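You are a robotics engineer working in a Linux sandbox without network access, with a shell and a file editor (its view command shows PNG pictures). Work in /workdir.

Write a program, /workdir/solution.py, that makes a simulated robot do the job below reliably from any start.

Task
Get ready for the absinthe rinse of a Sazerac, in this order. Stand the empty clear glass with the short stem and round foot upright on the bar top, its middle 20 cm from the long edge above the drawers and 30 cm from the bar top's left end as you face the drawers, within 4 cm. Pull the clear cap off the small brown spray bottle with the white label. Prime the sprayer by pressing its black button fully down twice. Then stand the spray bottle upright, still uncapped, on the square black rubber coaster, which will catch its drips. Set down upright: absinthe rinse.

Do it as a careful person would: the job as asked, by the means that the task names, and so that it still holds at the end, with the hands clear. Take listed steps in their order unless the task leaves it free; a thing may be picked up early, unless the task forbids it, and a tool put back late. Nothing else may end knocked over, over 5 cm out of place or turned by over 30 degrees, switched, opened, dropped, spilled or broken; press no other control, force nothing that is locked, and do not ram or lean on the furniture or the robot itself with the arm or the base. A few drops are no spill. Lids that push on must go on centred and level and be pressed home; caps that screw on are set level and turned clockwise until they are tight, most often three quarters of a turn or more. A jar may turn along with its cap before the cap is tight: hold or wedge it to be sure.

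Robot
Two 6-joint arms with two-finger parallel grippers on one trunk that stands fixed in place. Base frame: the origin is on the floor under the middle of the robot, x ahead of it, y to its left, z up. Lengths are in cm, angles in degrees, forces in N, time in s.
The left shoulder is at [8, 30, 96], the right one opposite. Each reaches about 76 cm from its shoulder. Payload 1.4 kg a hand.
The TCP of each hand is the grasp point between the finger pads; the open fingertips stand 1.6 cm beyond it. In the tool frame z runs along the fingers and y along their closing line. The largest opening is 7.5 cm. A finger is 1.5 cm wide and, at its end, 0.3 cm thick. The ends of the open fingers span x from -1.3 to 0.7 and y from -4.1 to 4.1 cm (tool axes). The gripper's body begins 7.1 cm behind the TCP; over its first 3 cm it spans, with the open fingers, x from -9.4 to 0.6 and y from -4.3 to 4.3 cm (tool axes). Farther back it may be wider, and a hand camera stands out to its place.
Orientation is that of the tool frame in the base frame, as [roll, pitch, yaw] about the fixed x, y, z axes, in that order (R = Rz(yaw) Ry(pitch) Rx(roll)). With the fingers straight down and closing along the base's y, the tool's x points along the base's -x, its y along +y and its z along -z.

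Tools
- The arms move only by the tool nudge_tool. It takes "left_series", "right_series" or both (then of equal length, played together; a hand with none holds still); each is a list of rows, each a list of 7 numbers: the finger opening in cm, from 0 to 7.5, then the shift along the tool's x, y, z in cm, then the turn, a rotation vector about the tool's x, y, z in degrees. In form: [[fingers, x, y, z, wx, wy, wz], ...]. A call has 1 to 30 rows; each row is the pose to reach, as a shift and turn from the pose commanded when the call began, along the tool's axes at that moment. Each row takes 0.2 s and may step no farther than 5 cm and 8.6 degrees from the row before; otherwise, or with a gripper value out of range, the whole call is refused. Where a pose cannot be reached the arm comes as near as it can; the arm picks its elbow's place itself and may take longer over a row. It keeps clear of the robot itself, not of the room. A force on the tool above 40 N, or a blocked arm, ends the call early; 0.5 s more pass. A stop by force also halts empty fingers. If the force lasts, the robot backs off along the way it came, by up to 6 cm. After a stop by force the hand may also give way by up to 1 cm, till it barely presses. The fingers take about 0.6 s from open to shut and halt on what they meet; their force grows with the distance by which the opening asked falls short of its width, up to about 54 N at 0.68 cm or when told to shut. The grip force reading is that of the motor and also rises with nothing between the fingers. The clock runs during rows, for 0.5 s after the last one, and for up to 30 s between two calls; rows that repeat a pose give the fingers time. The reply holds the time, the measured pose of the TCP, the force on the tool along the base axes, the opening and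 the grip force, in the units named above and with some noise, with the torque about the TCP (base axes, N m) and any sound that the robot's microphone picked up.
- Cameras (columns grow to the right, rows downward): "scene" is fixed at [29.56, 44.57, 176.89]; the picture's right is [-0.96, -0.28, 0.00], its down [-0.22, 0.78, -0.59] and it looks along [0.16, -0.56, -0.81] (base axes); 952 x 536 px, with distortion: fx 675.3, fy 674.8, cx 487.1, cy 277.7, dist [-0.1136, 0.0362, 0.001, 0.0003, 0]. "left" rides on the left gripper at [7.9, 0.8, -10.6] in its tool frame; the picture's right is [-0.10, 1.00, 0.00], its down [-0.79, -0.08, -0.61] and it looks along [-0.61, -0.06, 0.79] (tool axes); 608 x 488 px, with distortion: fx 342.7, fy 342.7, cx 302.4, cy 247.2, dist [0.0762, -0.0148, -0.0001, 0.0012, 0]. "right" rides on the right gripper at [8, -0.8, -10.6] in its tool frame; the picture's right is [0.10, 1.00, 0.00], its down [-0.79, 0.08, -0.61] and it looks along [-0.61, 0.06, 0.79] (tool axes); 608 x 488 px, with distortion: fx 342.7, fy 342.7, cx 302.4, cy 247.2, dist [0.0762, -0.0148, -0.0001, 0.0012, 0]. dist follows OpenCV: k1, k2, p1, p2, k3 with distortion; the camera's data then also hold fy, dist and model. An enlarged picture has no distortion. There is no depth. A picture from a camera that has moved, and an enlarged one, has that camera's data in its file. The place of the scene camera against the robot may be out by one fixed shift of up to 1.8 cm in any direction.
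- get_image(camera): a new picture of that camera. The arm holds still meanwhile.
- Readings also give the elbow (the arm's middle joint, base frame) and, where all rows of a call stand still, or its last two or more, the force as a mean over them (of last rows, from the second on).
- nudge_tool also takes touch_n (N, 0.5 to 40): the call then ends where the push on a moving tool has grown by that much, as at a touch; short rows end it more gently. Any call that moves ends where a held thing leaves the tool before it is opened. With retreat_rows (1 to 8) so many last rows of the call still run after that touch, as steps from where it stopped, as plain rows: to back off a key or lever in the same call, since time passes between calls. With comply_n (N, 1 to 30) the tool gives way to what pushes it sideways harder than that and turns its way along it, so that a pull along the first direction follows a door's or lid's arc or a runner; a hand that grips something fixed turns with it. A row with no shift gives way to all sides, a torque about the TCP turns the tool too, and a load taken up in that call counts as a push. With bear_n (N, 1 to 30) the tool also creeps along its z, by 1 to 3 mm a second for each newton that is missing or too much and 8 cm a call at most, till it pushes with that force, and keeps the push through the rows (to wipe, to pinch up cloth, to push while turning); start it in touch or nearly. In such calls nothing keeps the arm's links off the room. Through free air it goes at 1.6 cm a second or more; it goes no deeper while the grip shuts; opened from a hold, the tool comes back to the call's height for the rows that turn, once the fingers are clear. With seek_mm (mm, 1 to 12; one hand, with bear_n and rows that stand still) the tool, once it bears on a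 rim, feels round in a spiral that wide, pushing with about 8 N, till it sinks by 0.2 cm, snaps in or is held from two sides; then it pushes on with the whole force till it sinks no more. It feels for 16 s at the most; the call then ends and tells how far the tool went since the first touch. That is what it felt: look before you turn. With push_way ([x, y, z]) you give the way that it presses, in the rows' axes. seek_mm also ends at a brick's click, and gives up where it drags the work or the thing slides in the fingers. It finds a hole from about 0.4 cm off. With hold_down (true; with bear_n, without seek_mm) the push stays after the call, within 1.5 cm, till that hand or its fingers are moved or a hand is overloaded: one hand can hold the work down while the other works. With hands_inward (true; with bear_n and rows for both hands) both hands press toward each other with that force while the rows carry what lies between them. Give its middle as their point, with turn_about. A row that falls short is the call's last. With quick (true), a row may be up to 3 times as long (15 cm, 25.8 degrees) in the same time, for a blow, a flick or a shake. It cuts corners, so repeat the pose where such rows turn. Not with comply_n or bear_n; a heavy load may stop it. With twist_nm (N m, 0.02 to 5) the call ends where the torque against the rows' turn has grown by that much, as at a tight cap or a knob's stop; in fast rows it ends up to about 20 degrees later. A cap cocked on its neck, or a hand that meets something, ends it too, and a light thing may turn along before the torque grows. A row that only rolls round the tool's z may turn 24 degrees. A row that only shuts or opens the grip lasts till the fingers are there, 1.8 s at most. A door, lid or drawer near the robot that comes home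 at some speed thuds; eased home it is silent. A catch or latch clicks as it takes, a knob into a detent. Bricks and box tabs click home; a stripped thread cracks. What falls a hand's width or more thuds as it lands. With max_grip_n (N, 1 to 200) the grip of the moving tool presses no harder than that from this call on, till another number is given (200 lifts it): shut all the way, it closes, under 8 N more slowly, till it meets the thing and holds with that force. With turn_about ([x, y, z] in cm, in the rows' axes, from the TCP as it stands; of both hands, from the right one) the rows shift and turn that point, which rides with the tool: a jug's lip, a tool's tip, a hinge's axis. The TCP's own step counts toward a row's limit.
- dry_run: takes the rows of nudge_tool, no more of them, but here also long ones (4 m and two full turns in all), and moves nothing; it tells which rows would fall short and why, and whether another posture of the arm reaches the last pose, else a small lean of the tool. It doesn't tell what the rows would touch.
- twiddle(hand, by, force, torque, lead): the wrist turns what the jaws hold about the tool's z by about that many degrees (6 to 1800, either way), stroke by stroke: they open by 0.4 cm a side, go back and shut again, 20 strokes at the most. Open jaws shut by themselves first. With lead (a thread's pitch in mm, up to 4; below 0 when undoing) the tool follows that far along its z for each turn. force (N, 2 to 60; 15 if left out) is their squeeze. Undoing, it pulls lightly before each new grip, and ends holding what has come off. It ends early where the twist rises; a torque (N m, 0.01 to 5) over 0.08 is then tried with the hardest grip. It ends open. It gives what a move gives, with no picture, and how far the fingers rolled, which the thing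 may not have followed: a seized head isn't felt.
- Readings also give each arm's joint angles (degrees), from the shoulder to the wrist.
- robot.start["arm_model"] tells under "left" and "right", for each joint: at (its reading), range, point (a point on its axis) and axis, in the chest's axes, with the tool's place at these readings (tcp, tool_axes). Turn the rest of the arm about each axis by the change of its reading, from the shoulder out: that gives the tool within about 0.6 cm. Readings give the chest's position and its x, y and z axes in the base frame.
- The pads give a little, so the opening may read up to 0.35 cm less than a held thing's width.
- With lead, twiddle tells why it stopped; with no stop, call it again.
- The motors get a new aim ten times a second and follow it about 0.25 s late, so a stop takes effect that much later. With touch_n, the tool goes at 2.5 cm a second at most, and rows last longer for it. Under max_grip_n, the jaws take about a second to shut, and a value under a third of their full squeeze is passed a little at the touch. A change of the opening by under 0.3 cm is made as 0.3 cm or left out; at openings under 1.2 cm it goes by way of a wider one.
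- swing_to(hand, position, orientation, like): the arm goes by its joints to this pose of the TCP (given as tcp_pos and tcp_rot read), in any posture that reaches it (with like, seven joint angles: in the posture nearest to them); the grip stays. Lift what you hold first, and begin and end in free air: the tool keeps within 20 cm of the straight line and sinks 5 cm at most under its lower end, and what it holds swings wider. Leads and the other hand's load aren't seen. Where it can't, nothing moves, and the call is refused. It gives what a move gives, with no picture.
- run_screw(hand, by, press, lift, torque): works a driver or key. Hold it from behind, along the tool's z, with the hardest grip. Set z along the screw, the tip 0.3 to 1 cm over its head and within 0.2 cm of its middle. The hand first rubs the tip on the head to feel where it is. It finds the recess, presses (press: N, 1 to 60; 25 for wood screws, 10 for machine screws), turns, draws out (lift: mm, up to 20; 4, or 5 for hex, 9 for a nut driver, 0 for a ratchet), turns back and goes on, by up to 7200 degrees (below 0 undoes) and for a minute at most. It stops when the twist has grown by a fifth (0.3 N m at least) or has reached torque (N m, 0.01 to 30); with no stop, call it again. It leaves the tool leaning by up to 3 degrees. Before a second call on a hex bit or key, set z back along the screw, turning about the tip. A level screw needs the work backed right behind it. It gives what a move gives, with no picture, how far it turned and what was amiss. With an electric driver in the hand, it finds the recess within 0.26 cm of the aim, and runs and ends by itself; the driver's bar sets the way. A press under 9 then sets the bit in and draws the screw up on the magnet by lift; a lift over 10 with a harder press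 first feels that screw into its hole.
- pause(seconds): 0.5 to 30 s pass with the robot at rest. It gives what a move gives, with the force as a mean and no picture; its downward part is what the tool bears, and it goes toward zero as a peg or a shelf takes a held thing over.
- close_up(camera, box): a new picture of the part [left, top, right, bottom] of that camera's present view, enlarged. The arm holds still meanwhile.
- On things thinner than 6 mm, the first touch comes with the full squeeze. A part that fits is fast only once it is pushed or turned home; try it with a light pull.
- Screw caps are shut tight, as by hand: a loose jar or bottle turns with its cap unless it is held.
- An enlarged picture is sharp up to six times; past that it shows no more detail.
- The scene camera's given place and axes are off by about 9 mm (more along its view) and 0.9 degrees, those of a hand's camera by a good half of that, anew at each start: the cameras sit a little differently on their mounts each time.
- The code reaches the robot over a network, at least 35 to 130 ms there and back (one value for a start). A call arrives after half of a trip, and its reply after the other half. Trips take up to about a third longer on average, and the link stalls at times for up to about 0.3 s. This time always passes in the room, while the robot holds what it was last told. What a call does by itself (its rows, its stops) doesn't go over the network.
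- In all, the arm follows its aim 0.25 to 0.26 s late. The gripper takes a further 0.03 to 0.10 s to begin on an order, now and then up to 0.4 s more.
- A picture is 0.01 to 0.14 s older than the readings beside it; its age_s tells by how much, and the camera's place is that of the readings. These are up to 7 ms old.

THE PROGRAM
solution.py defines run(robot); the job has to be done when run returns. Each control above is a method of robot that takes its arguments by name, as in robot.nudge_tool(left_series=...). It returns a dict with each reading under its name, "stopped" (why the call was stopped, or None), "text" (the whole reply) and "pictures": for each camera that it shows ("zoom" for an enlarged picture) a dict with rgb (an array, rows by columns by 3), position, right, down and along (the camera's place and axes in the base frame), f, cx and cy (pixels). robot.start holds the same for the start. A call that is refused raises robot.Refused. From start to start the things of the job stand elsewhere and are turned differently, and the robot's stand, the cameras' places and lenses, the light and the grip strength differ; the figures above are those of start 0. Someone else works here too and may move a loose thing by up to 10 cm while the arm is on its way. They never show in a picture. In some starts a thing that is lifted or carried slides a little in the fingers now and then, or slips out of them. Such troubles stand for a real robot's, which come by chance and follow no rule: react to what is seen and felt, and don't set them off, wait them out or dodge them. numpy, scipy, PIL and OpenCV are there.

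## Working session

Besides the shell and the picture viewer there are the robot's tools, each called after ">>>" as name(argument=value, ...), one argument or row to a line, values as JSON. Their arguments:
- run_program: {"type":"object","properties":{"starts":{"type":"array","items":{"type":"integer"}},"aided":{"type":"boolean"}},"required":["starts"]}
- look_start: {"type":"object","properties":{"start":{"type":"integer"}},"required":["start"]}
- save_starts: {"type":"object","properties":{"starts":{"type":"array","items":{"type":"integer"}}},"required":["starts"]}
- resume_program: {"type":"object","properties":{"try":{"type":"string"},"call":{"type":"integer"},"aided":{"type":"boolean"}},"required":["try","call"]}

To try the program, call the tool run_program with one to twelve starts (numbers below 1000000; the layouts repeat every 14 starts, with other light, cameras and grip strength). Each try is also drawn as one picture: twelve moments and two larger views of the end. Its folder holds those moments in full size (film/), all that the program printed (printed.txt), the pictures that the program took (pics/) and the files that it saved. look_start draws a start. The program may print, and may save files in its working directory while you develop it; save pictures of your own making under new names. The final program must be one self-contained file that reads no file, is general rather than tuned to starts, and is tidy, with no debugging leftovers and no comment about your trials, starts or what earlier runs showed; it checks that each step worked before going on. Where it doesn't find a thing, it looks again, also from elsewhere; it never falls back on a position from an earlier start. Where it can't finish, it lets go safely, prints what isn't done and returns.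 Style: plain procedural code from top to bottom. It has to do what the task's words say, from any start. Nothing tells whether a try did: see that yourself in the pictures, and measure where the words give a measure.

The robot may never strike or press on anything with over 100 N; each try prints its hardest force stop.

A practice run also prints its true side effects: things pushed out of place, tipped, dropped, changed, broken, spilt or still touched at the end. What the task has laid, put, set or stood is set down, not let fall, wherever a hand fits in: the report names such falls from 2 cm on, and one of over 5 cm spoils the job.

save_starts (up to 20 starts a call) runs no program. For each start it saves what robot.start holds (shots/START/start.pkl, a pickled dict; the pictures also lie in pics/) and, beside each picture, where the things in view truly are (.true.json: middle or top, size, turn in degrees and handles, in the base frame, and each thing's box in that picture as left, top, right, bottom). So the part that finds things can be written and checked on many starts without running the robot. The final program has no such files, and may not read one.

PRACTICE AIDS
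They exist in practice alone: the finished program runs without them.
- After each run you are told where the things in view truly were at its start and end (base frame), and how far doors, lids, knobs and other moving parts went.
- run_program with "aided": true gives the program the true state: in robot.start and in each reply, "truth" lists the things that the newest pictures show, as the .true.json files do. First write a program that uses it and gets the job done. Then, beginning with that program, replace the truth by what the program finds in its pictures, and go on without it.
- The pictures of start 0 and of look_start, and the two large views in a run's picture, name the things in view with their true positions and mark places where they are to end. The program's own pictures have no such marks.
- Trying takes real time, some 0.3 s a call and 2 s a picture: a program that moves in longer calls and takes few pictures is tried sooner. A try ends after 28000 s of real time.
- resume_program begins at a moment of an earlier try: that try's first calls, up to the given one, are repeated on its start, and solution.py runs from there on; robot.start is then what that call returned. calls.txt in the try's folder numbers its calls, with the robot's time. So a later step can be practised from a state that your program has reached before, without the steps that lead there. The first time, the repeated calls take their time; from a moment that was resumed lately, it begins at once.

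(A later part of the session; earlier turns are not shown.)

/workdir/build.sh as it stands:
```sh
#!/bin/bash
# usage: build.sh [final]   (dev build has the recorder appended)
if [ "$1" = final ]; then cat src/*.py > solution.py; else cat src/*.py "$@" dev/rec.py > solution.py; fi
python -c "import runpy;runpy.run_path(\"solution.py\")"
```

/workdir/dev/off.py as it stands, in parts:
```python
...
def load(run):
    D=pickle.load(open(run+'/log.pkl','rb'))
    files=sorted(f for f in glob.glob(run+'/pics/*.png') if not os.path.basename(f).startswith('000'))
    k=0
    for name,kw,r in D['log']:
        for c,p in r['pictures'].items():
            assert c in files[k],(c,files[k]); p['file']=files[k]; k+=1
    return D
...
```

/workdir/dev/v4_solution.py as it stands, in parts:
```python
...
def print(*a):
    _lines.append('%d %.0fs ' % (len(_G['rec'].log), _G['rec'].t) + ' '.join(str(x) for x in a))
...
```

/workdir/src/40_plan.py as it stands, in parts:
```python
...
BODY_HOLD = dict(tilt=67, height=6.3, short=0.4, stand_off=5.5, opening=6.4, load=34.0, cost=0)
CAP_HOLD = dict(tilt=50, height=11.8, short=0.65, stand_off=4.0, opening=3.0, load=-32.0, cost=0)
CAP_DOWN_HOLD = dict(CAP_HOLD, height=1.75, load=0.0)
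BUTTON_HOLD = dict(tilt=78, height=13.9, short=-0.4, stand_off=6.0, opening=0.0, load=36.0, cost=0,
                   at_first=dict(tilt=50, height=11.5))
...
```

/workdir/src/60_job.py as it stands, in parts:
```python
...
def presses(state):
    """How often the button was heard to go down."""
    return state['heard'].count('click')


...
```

View /workdir/runs/019_start77/film.png

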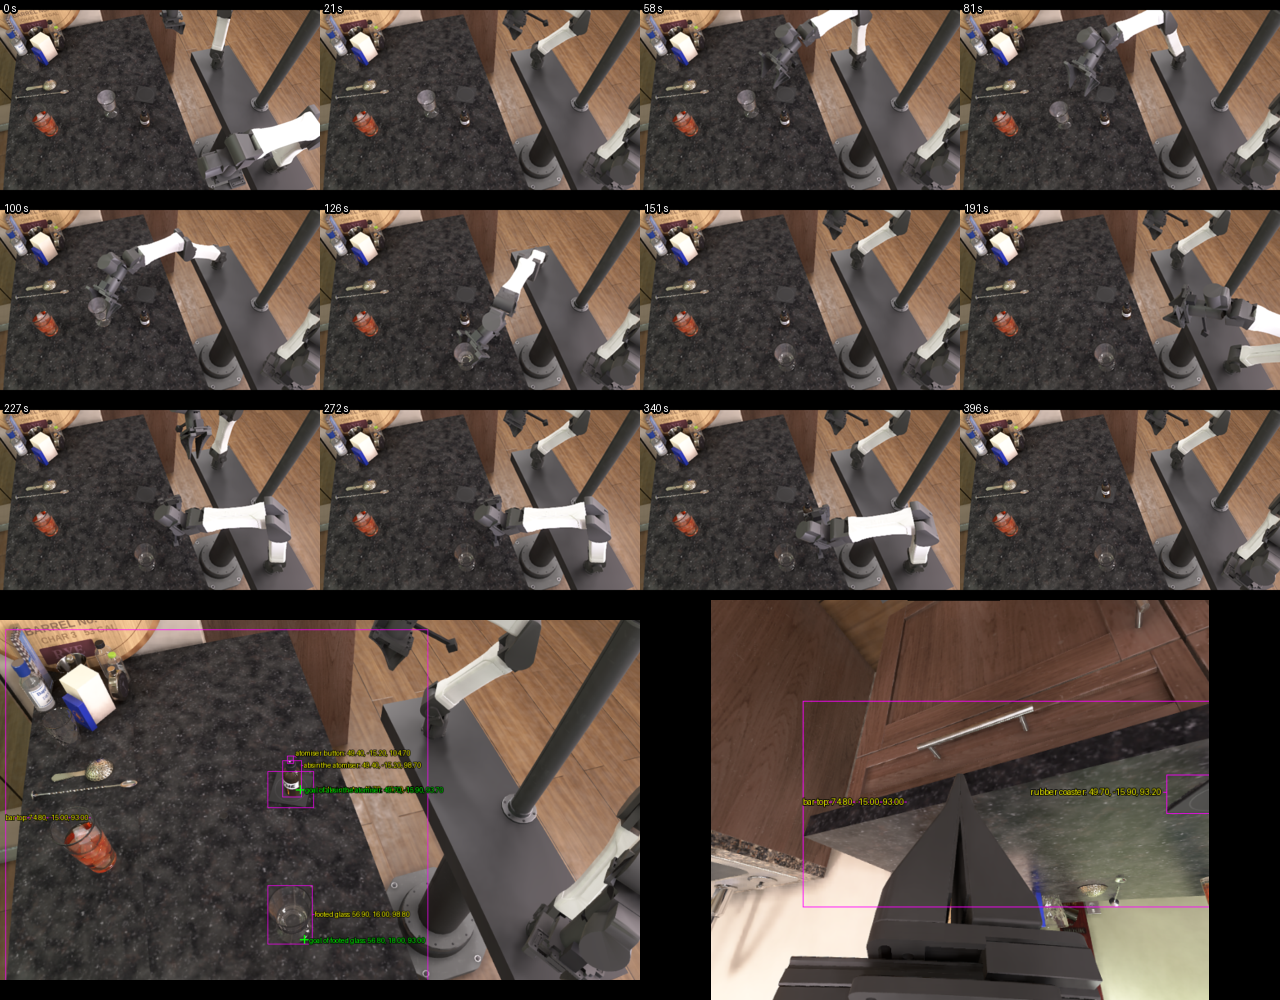

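```bash
cd /workdir && python - <<'E'
import pickle
S=pickle.load(open('/workdir/runs/019_start77/state.pkl','rb')); print(S['at'])
E
grep -n "" runs/019_start88/log.txt | sed -n '/come_opposite/,/anew/p' | head -20 | cut -c1-220; echo; grep -B12 -A3 anew runs/019_start87/log.txt | cut -c1-200;  echo; grep -B10 -A8 anew runs/019_start77/log.txt | cut -c1-200
```

```text
{'glass': array([57.02736024, 15.63548543, 93.        ]), 'bottle': array([ 49.36561336, -15.74754635,  93.        ]), 'coaster': array([ 49.6530709 , -16.12555632,  93.        ]), 'cap': array([ 65.54079382, -12.09092075,  93.        ])}
117:126 179s come_opposite 
118:126 179s come_opposite left t50 y275
119:129 186s   search scene glass [53.  11.7 93. ] d [-0.03  0.03  0.  ] s 0.60
120:131 190s   search left bottle [40.1  4.1 92.9] d [ 0.23 -0.55 -0.12] s 0.81 tool [ 6.41  0.31 12.  ]
121:132 192s   move l err [-0.08  0.03 -0.13] at [ 39.8   6.3 104.6 -84.6  49.9] F [-2.8, 1.8, -0.6] w 3.01
122:136 195s   search left bottle [39.9  4.  92.8] d [-0.2  -0.11 -0.03] s 0.73 tool [ 7.53 -0.2   9.44]
123:137 197s   move l err [ 0.03 -0.09 -0.08] at [ 39.9   4.5 104.6 -84.3  50.1] F [-3.5, 2.4, -0.6] w 3.01
124:139 198s   go_in l err [ 0.04  0.01 -0.07] at [ 39.9   4.6 104.6 -84.4  49.9] F [3.1, -1.6, 1.9] w 3.01
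125:140 200s   set_grip 0 l err [ 0.04  0.14 -0.26] at [ 39.9   4.7 104.4 -84.4  49.9] F [2.1, -0.6, 1.0] w 2.06
126:140 200s Beginning the step anew: the cap is not between the fingers.
153:172 255s come_opposite 
154:172 255s come_opposite left t50 y276
155:175 261s   search scene glass [53.  11.7 93. ] d [0. 0. 0.] s 0.55
156:177 265s   search left bottle [39.5  4.4 92.8] d [ 0.13 -0.62 -0.15] s 0.80 tool [ 6.16  0.15 12.08]
157:178 267s   move l err [-0.1   0.08 -0.08] at [ 39.2   6.7 104.6 -83.7  49.7] F [-2.4, 0.8, -1.2] w 2.96
158:181 269s   search left bottle [39.4  4.4 93. ] d [-0.09 -0.01  0.12] s 0.74 tool [ 7.58 -0.13  9.19]
159:182 271s   move l err [-0.07  0.03 -0.16] at [ 39.3   5.  104.6 -83.7  49.9] F [-4.4, 2.7, -2.4] w 2.96
160:186 274s   go_in l err [ 0.01 -0.03  0.09] at [ 39.4   5.  104.9 -83.6  50. ] F [-5.5, 2.7, -4.3] w 2.96
161:187 275s   set_grip 0 l err [-0.01 -0.06  0.25] at [ 39.4   5.  105.  -83.6  50.2] F [-0.1, -0.1, 1.3] w 1.88
162:188 276s   bear 7.0 r err [ 0.1  -0.19 -0.29] at [39.6  4.7 99.2 96.4 66.4] F [-3.4, -0.6, 6.3] w 3.72

68 97s   search_coaster scene coaster [ 54.5 -32.   93. ] d [0. 0. 0.] s 0.59
68 97s carry glass right t65 [ 55.41 -44.79] y-16 -> [56.8  -5.38] y25
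68 97s come_down 
68 97s come_down right glass t65 y-16
71 106s   search scene glass [ 55.4 -44.8  93. ] d [-0.03  0.    0.  ] s 0.62
71 106s   search scene bottle [42.9 10.1 93. ] d [-0.03  0.    0.  ] s 0.88
71 106s   search_coaster scene coaster [ 54.5 -32.   93. ] d [0. 0. 0.] s 0.59
73 110s   search scene glass [ 55.4 -44.8  93. ] d [0. 0. 0.] s 0.62
73 110s   search scene bottle [42.9 10.1 93. ] d [0. 0. 0.] s 0.90
73 110s   search_coaster scene coaster [ 54.5 -32.   93. ] d [0. 0. 0.] s 0.49
74 110s   search scene glass [ 55.4 -44.8  93. ] d [0. 0. 0.] s 0.63
76 113s   search right glass from the side [ 56.4 -49.   92.8] d [ 0.96 -4.21 -0.15] s 0.37 tool [ 0.9  -3.81 11.8 ]
76 113s Beginning the step anew: the right hand does not see the glass from the side where it should be.
78 118s look 
79 118s   search scene glass [ 62.2 -50.5  93. ] d [ 6.82 -5.73  0.  ] s 0.49
79 118s   search scene bottle [42.9 10.1 93. ] d [ 0.03 -0.    0.  ] s 0.88

32 37s come_down 
32 37s come_down right glass t65 y27
35 55s   search scene glass [ 66.4 -11.2  93. ] d [0.   0.03 0.  ] s 0.62
35 55s   search scene bottle [53.3 -1.2 93. ] d [0. 0. 0.] s 0.78
35 55s   search_coaster scene coaster [ 49.7 -16.   93. ] d [0. 0. 0.] s 0.65
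37 58s   search scene glass [ 66.4 -11.2  93. ] d [0. 0. 0.] s 0.61
37 58s   search scene bottle [53.3 -1.2 93. ] d [0. 0. 0.] s 0.77
37 58s   search_coaster scene coaster [ 49.7 -16.   93. ] d [0. 0. 0.] s 0.65
38 58s   search scene glass [ 66.4 -11.3  93. ] d [-0.03 -0.03  0.  ] s 0.55
40 61s   search right glass from the side [69.4 -6.5 93.1] d [3.01 4.74 0.09] s 0.48 tool [ 0.56  2.67 14.14]
40 61s Beginning the step anew: the right hand does not see the glass from the side where it should be.
42 68s look 
43 68s   search scene glass [70.1 -6.6 93. ] d [3.65 4.72 0.  ] s 0.54
43 68s   search scene bottle [53.3 -1.2 93. ] d [0. 0. 0.] s 0.77
43 68s   search_coaster scene coaster [ 49.7 -16.   93. ] d [0. 0. 0.] s 0.65
43 68s carry glass right t65 [70.06 -6.56] y40 -> [57.28 15.9 ] y21
43 68s come_down 
43 68s come_down right glass t65 y40
46 78s   search scene glass [70.1 -6.5 93. ] d [0.   0.03 0.  ] s 0.54
```

View /workdir/runs/019_start77/film/011.png

```text
The path /workdir/runs/019_start77/film/011.png does not exist. Please provide a valid path.
```

```bash
cd /workdir && ls runs/019_start77/film runs/019_start77/pics | tail -30 | tr '\n' ' '; python - <<'E'
import pickle,glob,numpy as np
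for f in sorted(glob.glob('/workdir/runs/01[1-9]_*/log.pkl')):
    L=pickle.load(open(f,'rb'))['log']
    out=[]
    prev={'left':7.5,'right':7.5}
    for i,(n,kw,q) in enumerate(L):
        if n=='nudge_tool':
            for h in ('left','right'):
                if h+'_series' in kw:
                    o=kw[h+'_series'][-1][0]
                    if o==0 and abs(prev[h]-3.0)<0.01:
                        nx=[x[2][h+'_grip_width'] for x in L[i+1:i+4] if h+'_grip_width' in x[2]]
                        out.append('%d w%.2f f%.0f %s'%(i,q[h+'_grip_width'],q[h+'_finger_force'],nx))
                    prev[h]=o
    print(f.split('/')[-2],out)
E
```

```text
210_right.json 210_right.png 214_right.json 214_right.png 252_zoom.json 252_zoom.png 255_zoom.json 255_zoom.png 257_zoom.json 257_zoom.png 258_zoom.json 258_zoom.png 261_left.json 261_left.png 266_left.json 266_left.png 269_left.json 269_left.png 273_zoom.json 273_zoom.png 274_left.json 274_left.png 276_zoom.json 276_zoom.png 277_left.json 277_left.png 280_left.json 280_left.png 288_zoom.json 288_zoom.png 011_start42 ['82 w1.89 f26 [1.89, 1.89, 1.89]']
011_start43 ['112 w1.90 f26 [1.9, 1.9, 1.9]']
011_start44 ['107 w1.87 f28 [1.87, 1.87, 1.87]']
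011_start45 ['101 w1.87 f30 [1.87, 1.87, 1.87]']
011_start46 ['111 w1.88 f28 [1.88, 1.88, 1.88]']
011_start47 ['109 w1.87 f26 [1.87, 1.87, 1.87]']
011_start48 []
012_start48 ['135 w1.89 f26 [1.89, 1.89, 1.89]']
012_start49 ['89 w1.88 f28 [1.88, 1.88, 1.88]']
012_start50 ['100 w1.89 f32 [1.89, 1.89, 1.89]']
012_start51 ['103 w1.88 f30 [1.88, 1.88, 1.88]']
012_start52 ['111 w1.88 f29 [1.88, 1.88, 1.88]']
012_start53 ['113 w1.89 f29 [1.89, 1.89, 1.89]']
012_start54 ['119 w1.88 f31 [1.88, 1.88, 1.88]']
012_start55 ['141 w1.88 f29 [1.88, 1.88, 1.88]']
014_start56 ['146 w1.90 f26 [1.9, 1.9, 1.9]']
014_start57 ['134 w1.90 f26 [1.9, 1.9, 1.9]']
014_start58 ['138 w1.89 f28 [1.89, 1.89, 1.89]']
014_start59 ['149 w1.89 f30 [1.89, 1.89, 1.89]']
014_start60 ['132 w1.90 f27 [1.9, 1.9, 1.9]']
014_start61 ['142 w1.90 f26 [1.9, 1.9, 1.9]']
014_start62 []
014_start63 ['100 w1.89 f28 [1.89, 1.89, 1.89]']
015_start62 ['183 w1.89 f31 [1.89, 1.89, 1.89]']
015_start64 ['143 w1.87 f26 [1.87, 1.87, 1.87]']
015_start65 ['148 w1.89 f30 [1.89, 1.89, 1.89]']
015_start66 ['136 w1.89 f29 [1.89, 1.89, 1.89]']
015_start67 ['145 w2.13 f29 [2.13, 3.24, 3.27]', '193 w1.89 f29 [1.89, 1.89, 1.89]']
015_start68 ['130 w1.87 f31 [1.87, 1.87, 1.87]']
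015_start69 ['141 w1.89 f30 [1.89, 1.89, 1.89]']
015_start70 ['133 w1.90 f27 [1.9, 1.9, 1.9]']
015_start71 ['169 w1.91 f27 [1.91, 1.91, 1.91]']
015_start72 ['135 w1.94 f28 [1.94, 1.94, 1.94]']
015_start73 ['134 w1.86 f31 [1.86, 1.86, 1.86]']
015_start74 ['131 w1.90 f27 [1.9, 1.9, 1.9]']
016_start75 ['133 w1.87 f26 [1.87, 1.87, 1.87]']
016_start76 ['169 w1.85 f31 [1.85, 1.85, 1.85]']
016_start77 ['107 w1.89 f28 [1.89, 1.89, 1.89]']
016_start78 ['140 w1.91 f32 [1.91, 1.91, 1.91]']
016_start79 ['139 w1.90 f31 [1.9, 1.9, 1.9]']
016_start80 ['133 w1.89 f29 [1.89, 1.89, 1.89]']
016_start81 ['136 w1.89 f28 [1.89, 1.89, 1.89]']
016_start82 ['135 w1.90 f26 [1.9, 1.9, 1.9]']
016_start83 ['145 w1.89 f30 [1.89, 1.89, 1.89]']
016_start84 ['127 w1.89 f26 [1.89, 1.89, 1.89]']
016_start85 ['142 w1.90 f26 [1.9, 1.9, 1.9]']
016_start86 ['136 w1.87 f27 [1.87, 1.87, 1.87]']
019_start77 ['157 w1.89 f29 [1.89, 1.89, 1.89]']
019_start87 ['148 w1.90 f30 [1.9, 1.9, 1.9]']
019_start88 ['139 w2.06 f28 [2.06, 3.14, 3.19]', '186 w1.88 f28 [1.88, 1.88, 1.88]']
```

```bash
cd /workdir && sed -i 's/CAP_HOLD = dict(tilt=50, height=11.8,/CAP_HOLD = dict(tilt=50, height=11.95,/; s/CAP_DOWN_HOLD = dict(CAP_HOLD, height=1.75,/CAP_DOWN_HOLD = dict(CAP_HOLD, height=1.9,/' src/40_plan.py && grep -n "^CAP_" src/40_plan.py && cat > dev/inject.py <<'E'


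# ---- test of the recovery paths (development only)
_T = {'weak': True, 'block': True}
_set_grip0, _bear0, _strength0 = set_grip, bear, strength
def set_grip(state, hand, opening, force=30):
    low = state['low'].get(hand)
    if _T['weak'] and opening == 0 and low and low['hold'] is CAP_HOLD:
        _T['weak'] = False
        force = 2
    _set_grip0(state, hand, opening, force)
def bear(state, hand, force, rate=2.0):
    global strength
    low = state['low'].get(hand)
    if _T['block'] and low and low['hold'] is BUTTON_HOLD and presses(state) == 1 and force > 0:
        _T['block'] = False
        strength = lambda hand, angles: 99
        try:
            _bear0(state, hand, 42, rate)
        finally:
            strength = _strength0
    else:
        _bear0(state, hand, force, rate)
E
./build.sh dev/inject.py
```

```text
19:CAP_HOLD = dict(tilt=50, height=11.95, short=0.65, stand_off=4.0, opening=3.0, load=-32.0, cost=0)
20:CAP_DOWN_HOLD = dict(CAP_HOLD, height=1.9, load=0.0)
```

>>> run_program(
  starts=[64,75],
)

```text
start 64: the program ran to its end; ended at 415 s after 270 calls; force stops 0; side effects: atomiser tipped; atomiser button was pressed out of turn; picture: runs/020_start64/film.png
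truly, at the start (base frame, cm): footed glass middle [63.5, 3.7, 98.8], turned -40.0 degrees; bar top top [69.8, 0.0, 93.0], turned -90.0 degrees; absinthe atomiser middle [68.2, 14.5, 98.2], turned 124.0 degrees; atomiser button middle [68.2, 14.5, 104.3], slid to -0.0 (shut 0.0, open 0.4); rubber coaster middle [44.9, 2.0, 93.2], turned -11.0 degrees; top left bar cupboard drawer middle [57.1, 30.0, 77.7], slid to 0.0 (shut 0.0, open 45.5); atomiser cap middle [68.2, 14.5, 104.1], turned 124.0 degrees; right bar cupboard drawer middle [57.1, -30.0, 77.7], slid to 0.0 (shut 0.0, open 45.5)
truly, at the end (base frame, cm): footed glass middle [52.1, 31.1, 98.8], turned -13.0 degrees; bar top top [69.8, 0.0, 93.0], turned -90.0 degrees; absinthe atomiser middle [38.8, -12.6, 94.9], turned 178.0 degrees; atomiser button middle [38.1, -18.6, 94.9], slid to -0.0 (shut 0.0, open 0.4); rubber coaster middle [44.9, 2.0, 93.2], turned -11.0 degrees; atomiser cap middle [49.9, -21.3, 94.1], turned 18.0 degrees
truly, parts that move: atomiser button slides from 0 (shut) to 4 (open) mm: -0 at the start, -0 to 2.3 on the way, -0 at the end; top left bar cupboard drawer slides from 0 (shut) to 455 (open) mm: 0 at the start, 0 to 0 on the way, 0 at the end; right bar cupboard drawer slides from 0 (shut) to 455 (open) mm: 0 at the start, 0 to 0 on the way, 0 at the end
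270 415s Not done: press the button twice; stand the bottle on the coaster.

start 75: the program ran to its end; ended at 463 s after 290 calls; force stops 0; side effects: none; picture: runs/020_start75/film.png
truly, at the start (base frame, cm): footed glass middle [66.8, -3.3, 98.8], turned 110.0 degrees; bar top top [69.8, -10.0, 93.0], turned -90.0 degrees; absinthe atomiser middle [61.4, 17.1, 98.2], turned 19.0 degrees; rubber coaster middle [41.7, -5.3, 93.2], turned 178.0 degrees; top left bar cupboard drawer middle [57.1, 20.0, 77.7], slid to 0.0 (shut 0.0, open 45.5); right bar cupboard drawer middle [57.1, -40.0, 77.7], slid to 0.0 (shut 0.0, open 45.5)
truly, at the end (base frame, cm): footed glass middle [52.9, 21.2, 98.8], turned 114.0 degrees; bar top top [69.8, -10.0, 93.0], turned -90.0 degrees; absinthe atomiser middle [41.3, -5.0, 98.7], turned -15.0 degrees; atomiser button middle [41.3, -5.0, 104.7], slid to -0.0 (shut 0.0, open 0.4); rubber coaster middle [41.7, -5.3, 93.2], turned 178.0 degrees; atomiser cap middle [50.2, -30.4, 94.1], turned -88.0 degrees
truly, parts that move: top left bar cupboard drawer slides from 0 (shut) to 455 (open) mm: 0 at the start, 0 to 0 on the way, 0 at the end; right bar cupboard drawer slides from 0 (shut) to 455 (open) mm: 0 at the start, 0 to 0 on the way, 0 at the end; atomiser button slides from 0 (shut) to 4 (open) mm: -0 at the start, -0 to 4 on the way, -0 at the end; second left bar cupboard drawer slides from 0 (shut) to 455 (open) mm: 0 at the start, 0 to 0 on the way, 0 at the end
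290 463s Done.
```

```bash
cd /workdir && ./build.sh; sed -n '/come_opposite/,$p' runs/020_start64/log.txt | grep -v "search_coaster\|search scene glass" | cut -c1-190 | head -120
```

```text
122 174s come_opposite 
122 174s come_opposite right t50 y78
127 186s   search right bottle [ 38.8 -10.1  92.5] d [-0.13  0.6  -0.51] s 0.88 tool [ 6.67  0.13 12.28]
128 188s   move r err [-0.02 -0.08 -0.03] at [ 38.4 -12.4 104.4  79.2  49.9] F [-0.2, -1.9, 2.1] w 3.0
129 188s   search right bottle [ 38.8 -10.   92.5] d [-0.05  0.04  0.03] s 0.85 tool [7.58 0.02 9.47]
130 190s   move r err [-0.04 -0.07 -0.11] at [ 38.6 -10.7 104.4  79.   49.8] F [-1.8, -1.9, 0.9] w 3.0
132 192s   go_in r err [-0.07  0.    0.  ] at [ 38.6 -10.7 104.5  79.1  50. ] F [4.0, -0.9, 2.4] w 3.0
133 193s   set_grip 0 r err [-0.03 -0.11  0.  ] at [ 38.6 -10.8 104.5  79.   49.8] F [-0.1, -0.9, 0.4] w 1.95
134 194s   bear 7.0 l err [ 0.06 -0.06 -0.2 ] at [  38.9  -10.9   99.2 -100.8   66.5] F [2.3, -0.1, 7.3] w 3.71
135 195s   bear -4.0 r err [ 0.04 -0.09  0.08] at [ 38.7 -10.8 104.5  79.   49.9] F [2.1, -1.3, -2.6] w 1.95
136 196s   bear 9.0 l err [ 0.1  -0.04 -0.26] at [  38.9  -10.8   99.2 -100.7   66.4] F [-1.8, 2.4, 8.9] w 3.71
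137 197s   bear -6.0 r err [ 0.06 -0.08  0.11] at [ 38.7 -10.8 104.6  79.   49.8] F [-1.5, 0.1, -6.9] w 1.95
138 198s   bear 11.0 l err [ 0.17  0.05 -0.34] at [  39.   -10.8   99.1 -100.6   66.5] F [-3.8, 2.5, 10.1] w 3.71
139 199s   bear -8.0 r err [ 0.07 -0.08  0.13] at [ 38.7 -10.8 104.6  78.9  49.9] F [-2.0, -0.5, -7.7] w 1.95
140 201s   bear 13.0 l err [ 0.11  0.01 -0.41] at [  38.9  -10.8   99.  -100.7   66.4] F [-2.4, 0.8, 11.6] w 3.71
141 202s   bear -10.0 r err [0.15 0.25 1.28] at [ 38.8 -10.4 105.7  79.3  51.6] F [1.7, -0.2, -2.9] w 1.95
142 203s   bear 15.0 l err [ 0.06  0.02 -0.45] at [  38.9  -10.8   99.  -100.4   66.3] F [1.0, 0.1, 16.7] w 3.71
143 205s    !! {'stopped': 'stopped in row 2 (right hand): the held thing left the tool; the commanded pose is now the measured one'} 
143 205s Beginning the step anew: the robot stopped in row 2 (right hand): the held thing left the tool; the commanded pose is now the measured one.
145 207s   set_grip 3.0 r err [-0.25  0.06 -0.03] at [ 39.3  -9.6 108.5  80.6  56.6] F [-1.1, -0.7, -0.5] w 3.0
146 210s   move r err [-0.06  0.28  0.05] at [ 37.8 -14.3 105.1  79.3  50.5] F [3.9, 1.4, 3.4] w 3.0
151 220s   set_grip 6.4 l err [ 0.01  0.17 -0.19] at [  38.9  -10.7   99.2 -100.3   66.5] F [-2.0, 0.6, -1.3] w 6.4
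152 222s   move l err [-0.06  0.08 -0.71] at [  39.8   -5.3   99.3 -100.3   65.7] F [4.3, -1.7, -0.4] w 6.4
155 231s look 
156 231s   search scene bottle [ 39.  -10.8  93. ] d [ 0.03 -0.09  0.  ] s 0.90
156 231s come_down 
156 231s come_down left bottle t67 y-101
159 238s   search scene bottle [ 39.  -10.8  93. ] d [-0.03  0.    0.  ] s 0.89
161 242s   search scene bottle [ 39.  -10.8  93. ] d [0. 0. 0.] s 0.90
162 242s   search scene bottle [ 39.  -10.8  93. ] d [ 0.03 -0.    0.  ] s 0.90
164 245s   search left bottle [ 38.9 -11.2  93. ] d [-0.1  -0.47  0.03] s 0.75 tool [ 4.35 -0.16  8.39]
165 247s   move l err [-0.07  0.05  0.06] at [  39.3   -8.6   99.4 -101.1   67.2] F [-0.3, 1.1, 1.8] w 6.4
166 247s   search left bottle [ 38.7 -11.3  93.1] d [-0.16 -0.03  0.06] s 0.78 tool [ 4.77 -0.05  4.93]
167 249s   move l err [-0.12  0.13 -0.06] at [  38.7  -10.7   99.3 -100.8   67.2] F [-4.0, 3.1, -1.2] w 6.4
171 252s   go_in l err [ 0.02 -0.03  0.01] at [  38.8  -10.9   99.4 -101.    66.9] F [-0.6, 0.4, -1.3] w 6.4
172 252s   search left bottle [ 38.8 -11.2  93.1] d [0.02 0.09 0.03] s 0.83 tool [ 5.68 -0.06  2.72]
173 254s   set_grip 0 l err [ 0.06 -0.07  0.03] at [  38.9  -10.9   99.4 -101.    67.1] F [1.2, -0.6, 0.3] w 3.71
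174 256s   bear 6.0 l err [ 0.17  0.04 -0.16] at [  39.   -10.8   99.2 -100.8   66.7] F [1.5, -1.5, 5.7] w 3.71
174 256s come_opposite 
174 256s come_opposite right t50 y78
179 266s   search right bottle [ 38.9 -10.1  92.5] d [-0.11  0.69 -0.51] s 0.86 tool [ 6.88  0.31 12.38]
180 268s   move r err [ 0.09 -0.03 -0.02] at [ 38.5 -12.3 104.4  79.2  49.9] F [0.1, -0.7, 2.2] w 3.0
181 268s   search right bottle [ 38.8 -10.   92.5] d [-0.05  0.04  0.  ] s 0.87 tool [7.65 0.11 9.44]
182 270s   move r err [ 0.01  0.   -0.17] at [ 38.7 -10.7 104.3  79.1  49.9] F [-4.1, -1.4, -3.2] w 3.0
184 271s   go_in r err [-0.04 -0.08  0.  ] at [ 38.6 -10.7 104.4  79.1  49.9] F [0.2, 0.1, -1.5] w 3.0
185 273s   set_grip 0 r err [ 0.13 -0.14  0.02] at [ 38.8 -10.8 104.4  78.9  49.9] F [0.8, 1.1, 0.2] w 1.87
186 274s   bear 7.0 l err [ 0.09  0.04 -0.19] at [  38.9  -10.8   99.2 -100.7   66.7] F [-0.3, -0.3, 5.7] w 3.71
187 275s   bear -4.0 r err [ 0.12 -0.08  0.1 ] at [ 38.8 -10.8 104.5  79.1  50.1] F [2.8, 1.6, -1.3] w 1.87
188 276s   bear 9.0 l err [ 0.24  0.17 -0.26] at [  39.1  -10.7   99.2 -100.2   66.5] F [-1.8, 0.7, 6.8] w 3.71
189 277s   bear -6.0 r err [ 0.14 -0.08  0.14] at [ 38.8 -10.8 104.6  79.1  50.2] F [3.4, 1.7, -2.1] w 1.87
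190 278s   bear 11.0 l err [ 0.16  0.13 -0.29] at [  39.   -10.8   99.1 -100.2   66.5] F [2.5, -2.3, 10.1] w 3.71
191 279s   bear -8.0 r err [0.11 0.01 0.19] at [ 38.8 -10.7 104.6  79.2  50.3] F [8.6, 0.7, -1.9] w 1.87
192 280s   bear 13.0 l err [ 0.17  0.24 -0.38] at [  39.   -10.7   99.  -100.2   66.2] F [-2.8, -0.5, 10.9] w 3.71
193 280s    !! {'heard': 'pop'} 
193 280s   bear -10.0 r err [0.59 1.   4.04] at [ 39.3  -9.7 108.4  80.7  56.4] F [-1.0, 1.1, -1.2] w 1.87
195 284s   bear 5.0 l err [ 0.12  0.12 -0.09] at [  38.9  -10.8   99.3 -100.5   66.7] F [0.2, 0.1, 1.6] w 3.71
197 291s   foot_height 1.39
198 292s   move r err [ 0.1  -0.02  0.01] at [ 49.3 -22.7  94.7   9.5  50.3] F [0.4, -0.4, 1.3] w 1.87
199 294s   bear 2.5 r err [-0.11  0.01 -0.39] at [ 49.  -22.6  94.3   9.5  49.7] F [-3.9, -1.8, 1.9] w 1.87
201 296s   set_grip 3.37 r err [ 0.05 -0.05  0.09] at [ 49.1 -22.7  94.4   9.6  50. ] F [1.8, 0.7, 0.7] w 3.39
202 298s   move r err [ 0.07 -0.   -0.  ] at [ 45.2 -23.3  95.    9.7  50.2] F [4.8, 2.1, 0.3] w 3.39
204 304s come_opposite 
204 304s come_opposite right t78 y78
209 314s   search right bottle [ 38.7 -10.5  92.8] d [-0.28  0.3  -0.24] s 0.88 tool [ 5.76  0.39 12.3 ]
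210 320s   move r err [ 0.06 -0.04 -0.1 ] at [ 38.4 -12.5 106.6  78.7  77.9] F [3.7, -0.3, 1.5] w 0.0
215 323s   search right sprayer [ 38.7 -10.5  92.7] d [ 0.03 -0.01 -0.03] s 0.67 tool [13.16  0.03  4.96]
216 325s   move r err [ 0.04 -0.08 -0.29] at [ 38.8 -10.2 106.3  78.6  77.7] F [-1.4, -0.3, 1.0] w 0.0
218 327s   go_in r err [-0.07 -0.02  0.03] at [ 38.7 -10.1 106.7  79.   77.9] F [-2.4, 0.3, -2.8] w 0.0
219 328s   bear 2.0 r err [-0.27 -0.17 -0.28] at [ 38.5 -10.2 106.4  78.8  77.4] F [-1.7, 0.5, 1.6] w 0.0
220 329s   bear 4.0 r err [-0.41 -0.25 -0.81] at [ 38.4 -10.3 105.9  78.3  76.6] F [-1.2, 1.1, 0.2] w 0.0
221 330s   bear 6.0 r err [-0.59 -0.38 -1.34] at [ 38.2 -10.4 105.3  78.   75.8] F [-1.6, -1.1, 2.1] w 0.0
222 331s   bear 8.0 r err [-0.57 -0.42 -1.39] at [ 38.2 -10.5 105.3  78.   75.8] F [-4.9, -0.7, 2.3] w 0.0
223 332s   bear 10.0 r err [-0.55 -0.41 -1.43] at [ 38.2 -10.5 105.3  77.8  75.8] F [1.1, -1.1, 6.7] w 0.0
224 332s   bear 12.0 r err [-0.61 -0.35 -1.55] at [ 38.2 -10.4 105.1  78.   75.8] F [0.5, -1.1, 9.7] w 0.0
225 334s   bear 14.0 r err [-0.55 -0.45 -1.67] at [ 38.2 -10.5 105.   78.   75.7] F [-0.4, 0.3, 9.6] w 0.0
226 334s    !! {'heard': 'click'} 
226 334s   bear 16.0 r err [-0.66 -0.4  -1.87] at [ 38.1 -10.4 104.8  78.   75.5] F [-1.3, 0.4, 11.0] w 0.0
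227 339s    !! {'stopped': 'stopped in row 18 (right hand): the arm was blocked; the commanded pose is now the measured one'} 
227 339s Beginning the step anew: the robot stopped in row 18 (right hand): the arm was blocked; the commanded pose is now the measured one.
229 341s   set_grip 1.5 r err [-0.55  0.05 -0.33] at [ 37.9 -10.  105.3  80.7  77.3] F [-0.7, 1.0, 2.9] w 1.48
230 347s   move r err [-1.31  1.89 -0.08] at [ 36.5 -14.1 104.8  81.   52.8] F [-4.9, 5.7, 1.1] w 1.48
235 357s   set_grip 6.4 l err [-0.02  0.04 -0.11] at [  39.   -10.7   99.2 -100.1   66.2] F [-0.7, 0.4, -0.3] w 6.44
236 359s   move l err [-0.07  0.1  -0.51] at [  39.8   -5.4   99.5 -101.    66.2] F [-0.2, -2.2, -0.9] w 6.44
239 367s look 
240 367s   search scene bottle [ 39.1 -14.9  93. ] d [ 0.15 -4.12  0.  ] s 0.37
243 375s   search left bottle [34.  -4.2 93. ] d [-4.98  6.61  0.  ] s 0.25
246 380s   search right bottle [ 37.4 -14.   93. ] d [-1.59 -3.24  0.  ] s 0.38
250 380s   search scene bottle [ 39.1 -14.9  93. ] d [-18.65 -18.95   0.  ] s 0.37
260 397s   search left bottle [44.8 36.9 93. ] d [-13.    32.81   0.  ] s 0.25
260 397s   search left bottle [80.2  7.9 93. ] d [22.44  3.77  0.  ] s 0.34
260 397s   search left bottle [ 48.2 -22.6  93. ] d [ -9.59 -26.67   0.  ] s 0.29
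260 397s   search left bottle [79.3  7.9 93. ] d [21.54  3.8   0.  ] s 0.31
270 415s   search right bottle [ 78.3 -25.3  93. ] d [ 20.54 -29.42   0.  ] s 0.33
270 415s   search right bottle [ 51.8 -28.6  93. ] d [ -6.   -32.71   0.  ] s 0.24
270 415s   search right bottle [57.8 34.4 93. ] d [-0.03 30.29  0.  ] s 0.32
270 415s   search right bottle [67.8 49.1 93. ] d [10.06 45.02  0.  ] s 0.30
270 415s Giving up: the bottle is nowhere to be seen as it should stand.
270 415s Not done: press the button twice; stand the bottle on the coaster.
cpu 47
```

View /workdir/runs/020_start64/film.png

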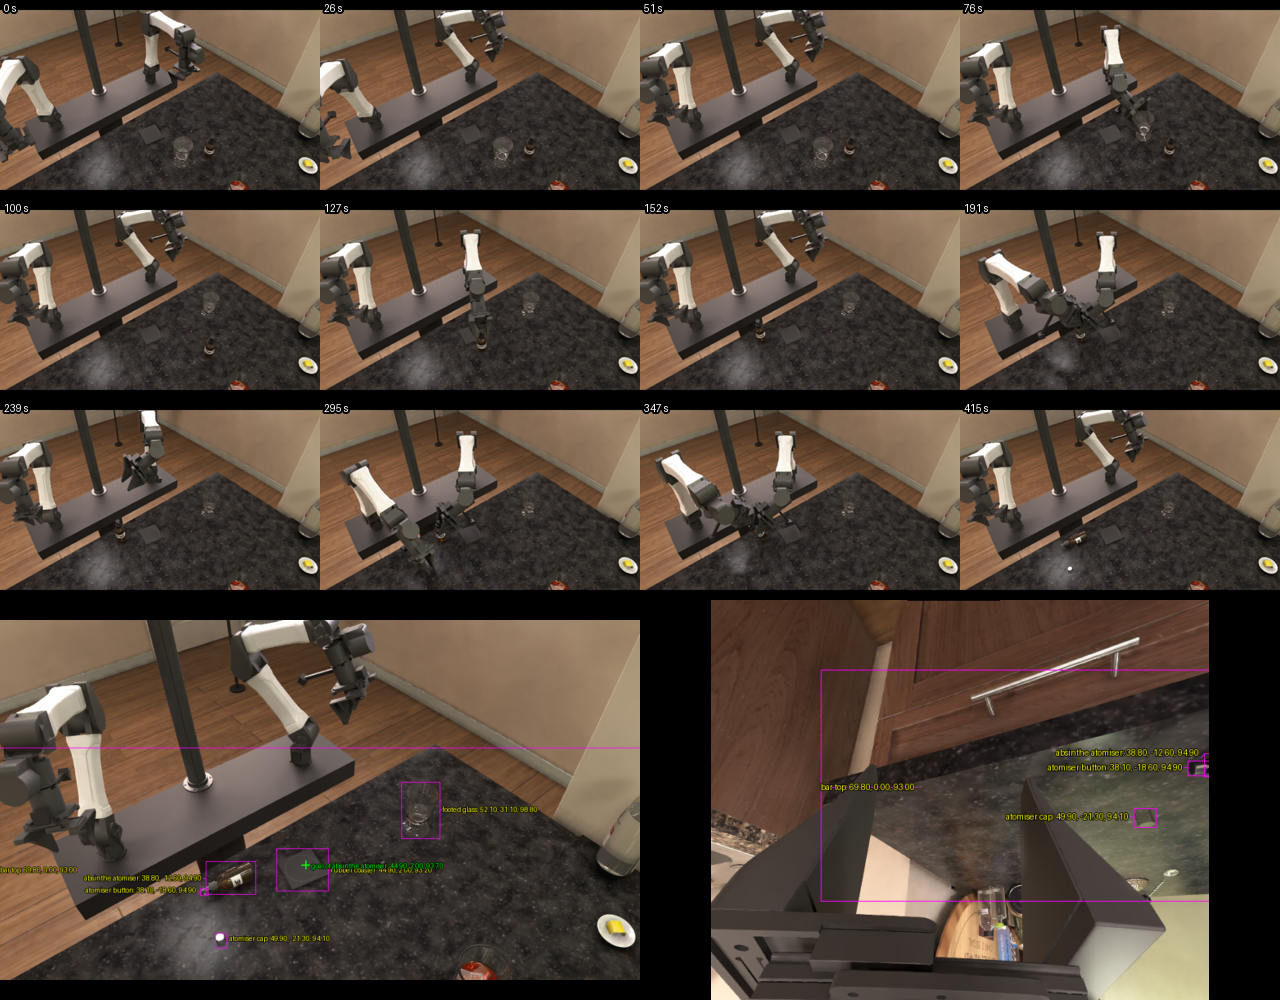

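```bash
cd /workdir && grep -A12 "anew" runs/020_start75/log.txt | grep -v "search_coaster\|search scene glass" | cut -c1-170 | head -50; python - <<'E'
import pickle,numpy as np
np.set_printoptions(suppress=True,precision=2,linewidth=200)
L=pickle.load(open('/workdir/runs/020_start64/log.pkl','rb'))['log']
for i in list(range(225,238)):
    n,kw,q=L[i]
    print(i,n,[ (k,v[-1],len(v)) if k.endswith('series') else (k,v) for k,v in kw.items() if k not in('like',)])
    print('    L',q.get('left_tcp_pos'),q.get('left_tcp_rot'),q.get('left_contact_force'),q.get('left_grip_width'),' R',q.get('right_tcp_pos'),q.get('right_tcp_rot'),q.get('right_contact_force'))
E
```

```text
79 123s Beginning the step anew: the left hand does not see the glass from the side where it should be.
81 130s look 
82 130s   search scene bottle [ 40.4 -16.5  93. ] d [ 0.   -0.03  0.  ] s 0.83
82 130s carry glass left t65 [62.46 -7.51] y-33 -> [53.29 21.88] y-29
82 130s come_down 
82 130s come_down left glass t65 y-33
85 143s   search scene bottle [ 40.4 -16.5  93. ] d [0.03 0.03 0.  ] s 0.83
87 145s   search scene bottle [ 40.4 -16.5  93. ] d [-0.03 -0.    0.  ] s 0.84
--
196 304s Beginning the step anew: the robot stopped in row 18 (right hand): the arm was blocked; the commanded pose is now the measured one.
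198 307s   set_grip 1.5 r err [ 0.27 -0.3  -0.11] at [ 40.9 -16.1 105.7  65.1  76.1] F [2.2, 1.5, 2.4] w 1.5
199 313s   move r err [-0.91 -0.32 -1.49] at [ 37.2 -21.6 103.8  64.3  46.4] F [-1.7, 0.3, -2.2] w 1.5
204 322s   set_grip 6.4 l err [-0.09 -0.08  0.02] at [  39.4  -16.8   99.2 -114.2   66.7] F [0.5, -0.2, 0.5] w 6.42
205 325s   move l err [-0.03 -0.02 -0.08] at [  42.3  -11.5   99.9 -113.6   66.6] F [-8.0, 3.8, -2.7] w 6.42
208 334s look 
209 334s   search scene bottle [ 39.8 -16.3  93. ] d [-0.69  0.15  0.  ] s 0.85
209 334s come_down 
209 334s come_down left bottle t67 y-113
212 342s   search scene bottle [ 39.8 -16.3  93. ] d [0. 0. 0.] s 0.84
225 nudge_tool [('right_series', [0.0, 1.0558, 0.0953, 0.0727, 0.1159, 1.4959, 2.104], 2)]
    L [39.54, -9.2, 98.64] [-178.8, 64.8, 81.8] [-0.2, -0.4, 2.8] 3.71  R [38.21, -9.04, 105.24] [164.5, 74.4, -117.0] [-1.3, 0.4, 11.0]
226 nudge_tool [('right_series', [0.0, 12.8002, 3.8122, -0.902, 0.095, 21.6147, 25.6627], 18)]
    L [39.52, -9.23, 98.74] [-178.8, 65.0, 81.8] [-0.9, -0.7, 0.6] 3.71  R [38.55, -8.65, 105.98] [176.2, 77.5, -103.3] [0.9, -1.5, 3.5]
227 nudge_tool [('right_series', [0.0, 0.0, 0.0, -0.0, 0.0, 0.0, -0.0], 2)]
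    L [39.52, -9.23, 98.74] [-178.9, 65.0, 81.7] [-0.7, -0.1, 0.1] 3.71  R [38.5, -8.74, 105.68] [172.3, 76.7, -107.6] [1.0, 1.0, 1.6]
228 nudge_tool [('right_series', [1.5, 0, 0, 0, 0, 0, 0], 3), ('max_grip_n', 30)]
    L [39.56, -9.2, 98.73] [-178.7, 65.0, 82.1] [-1.1, 0.7, -0.3] 3.71  R [38.0, -8.6, 105.65] [166.2, 76.3, -112.7] [-0.7, 1.0, 2.9]
229 nudge_tool [('right_series', [1.5, 2.5038, -0.486, -5.8158, 1.7889, 29.397, -0.8206], 26)]
    L [38.81, -10.1, 98.67] [179.4, 64.7, 79.1] [-2.3, -3.3, -0.8] 3.74  R [36.56, -13.0, 104.87] [173.3, 50.9, -104.1] [-4.9, 5.7, 1.1]
230 nudge_tool [('right_series', [1.5, -2.4485, 8.7174, -6.9199, 0.6855, -0.4085, -0.7571], 8)]
    L [39.57, -9.25, 98.62] [-179.4, 64.7, 81.4] [-0.4, 0.0, -0.1] 3.74  R [28.43, -16.35, 110.13] [173.8, 44.4, -106.9] [-0.2, -0.6, -2.6]
231 swing_to [('hand', 'right'), ('position', [28.67657196973371, -16.669228212549136, 111.1185871856613]), ('orientation', [-177.38915404153298, 48.5047438259248, -98.84569511490018])]
    L [39.57, -9.24, 98.62] [-179.4, 64.6, 81.4] [-0.2, 0.6, 0.1] 3.74  R [28.66, -16.68, 111.17] [-178.0, 48.1, -99.5] [2.8, 0.5, 2.9]
232 nudge_tool [('right_series', [1.5, 18.4313, 6.6833, -13.1642, 63.6064, 19.0872, 90.3455], 18)]
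    L [39.56, -9.23, 98.59] [-179.3, 64.6, 81.5] [-0.9, -0.1, 1.5] 3.74  R [18.35, -37.21, 106.0] [180.0, 23.1, 150.1] [1.0, -0.6, 1.3]
233 nudge_tool [('left_series', [0.0, 0.1384, 0.0408, 0.0574, -0.2285, 0.4021, 0.1211], 2)]
    L [39.53, -9.21, 98.49] [-179.2, 64.5, 81.6] [1.4, 0.0, -0.1] 3.74  R [18.35, -37.21, 106.0] [180.0, 23.1, 150.1] [0.2, -0.2, 2.2]
234 nudge_tool [('left_series', [6.4, 0, 0, 0, 0, 0, 0], 3), ('max_grip_n', 30)]
    L [39.54, -9.19, 98.48] [-179.2, 64.5, 81.7] [-0.7, 0.4, -0.3] 6.44  R [18.34, -37.21, 105.99] [180.0, 23.1, 150.1] [1.0, -0.7, 1.9]
235 nudge_tool [('left_series', [6.4, 1.3854, -0.4232, -5.3356, 1.2604, -1.232, -0.5516], 10)]
    L [40.12, -3.9, 98.92] [-175.8, 64.8, 83.9] [-0.2, -2.2, -0.9] 6.44  R [18.34, -37.2, 105.99] [180.0, 23.1, 150.1] [1.6, -1.1, 2.5]
236 nudge_tool [('left_series', [6.4, -8.0653, -8.0714, -6.6384, 0.0, 0.0, 0.0], 9)]
    L [33.08, 0.14, 109.33] [-177.2, 65.4, 82.7] [2.3, 0.3, -1.2] 6.44  R [18.33, -37.2, 105.98] [180.0, 23.1, 150.1] [1.2, -1.4, 1.4]
237 swing_to [('hand', 'left'), ('position', [32.77230244045137, 0.2634292492391648, 109.88920653024277]), ('orientation', [-176.7543333774114, 65.8123284028935, 82.915660111615])]
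    L [33.03, 0.23, 109.27] [-176.3, 65.3, 83.5] [0.7, -0.6, -1.6] 6.44  R [18.33, -37.2, 105.97] [180.0, 23.1, 150.1] [1.5, -0.1, 2.4]
```

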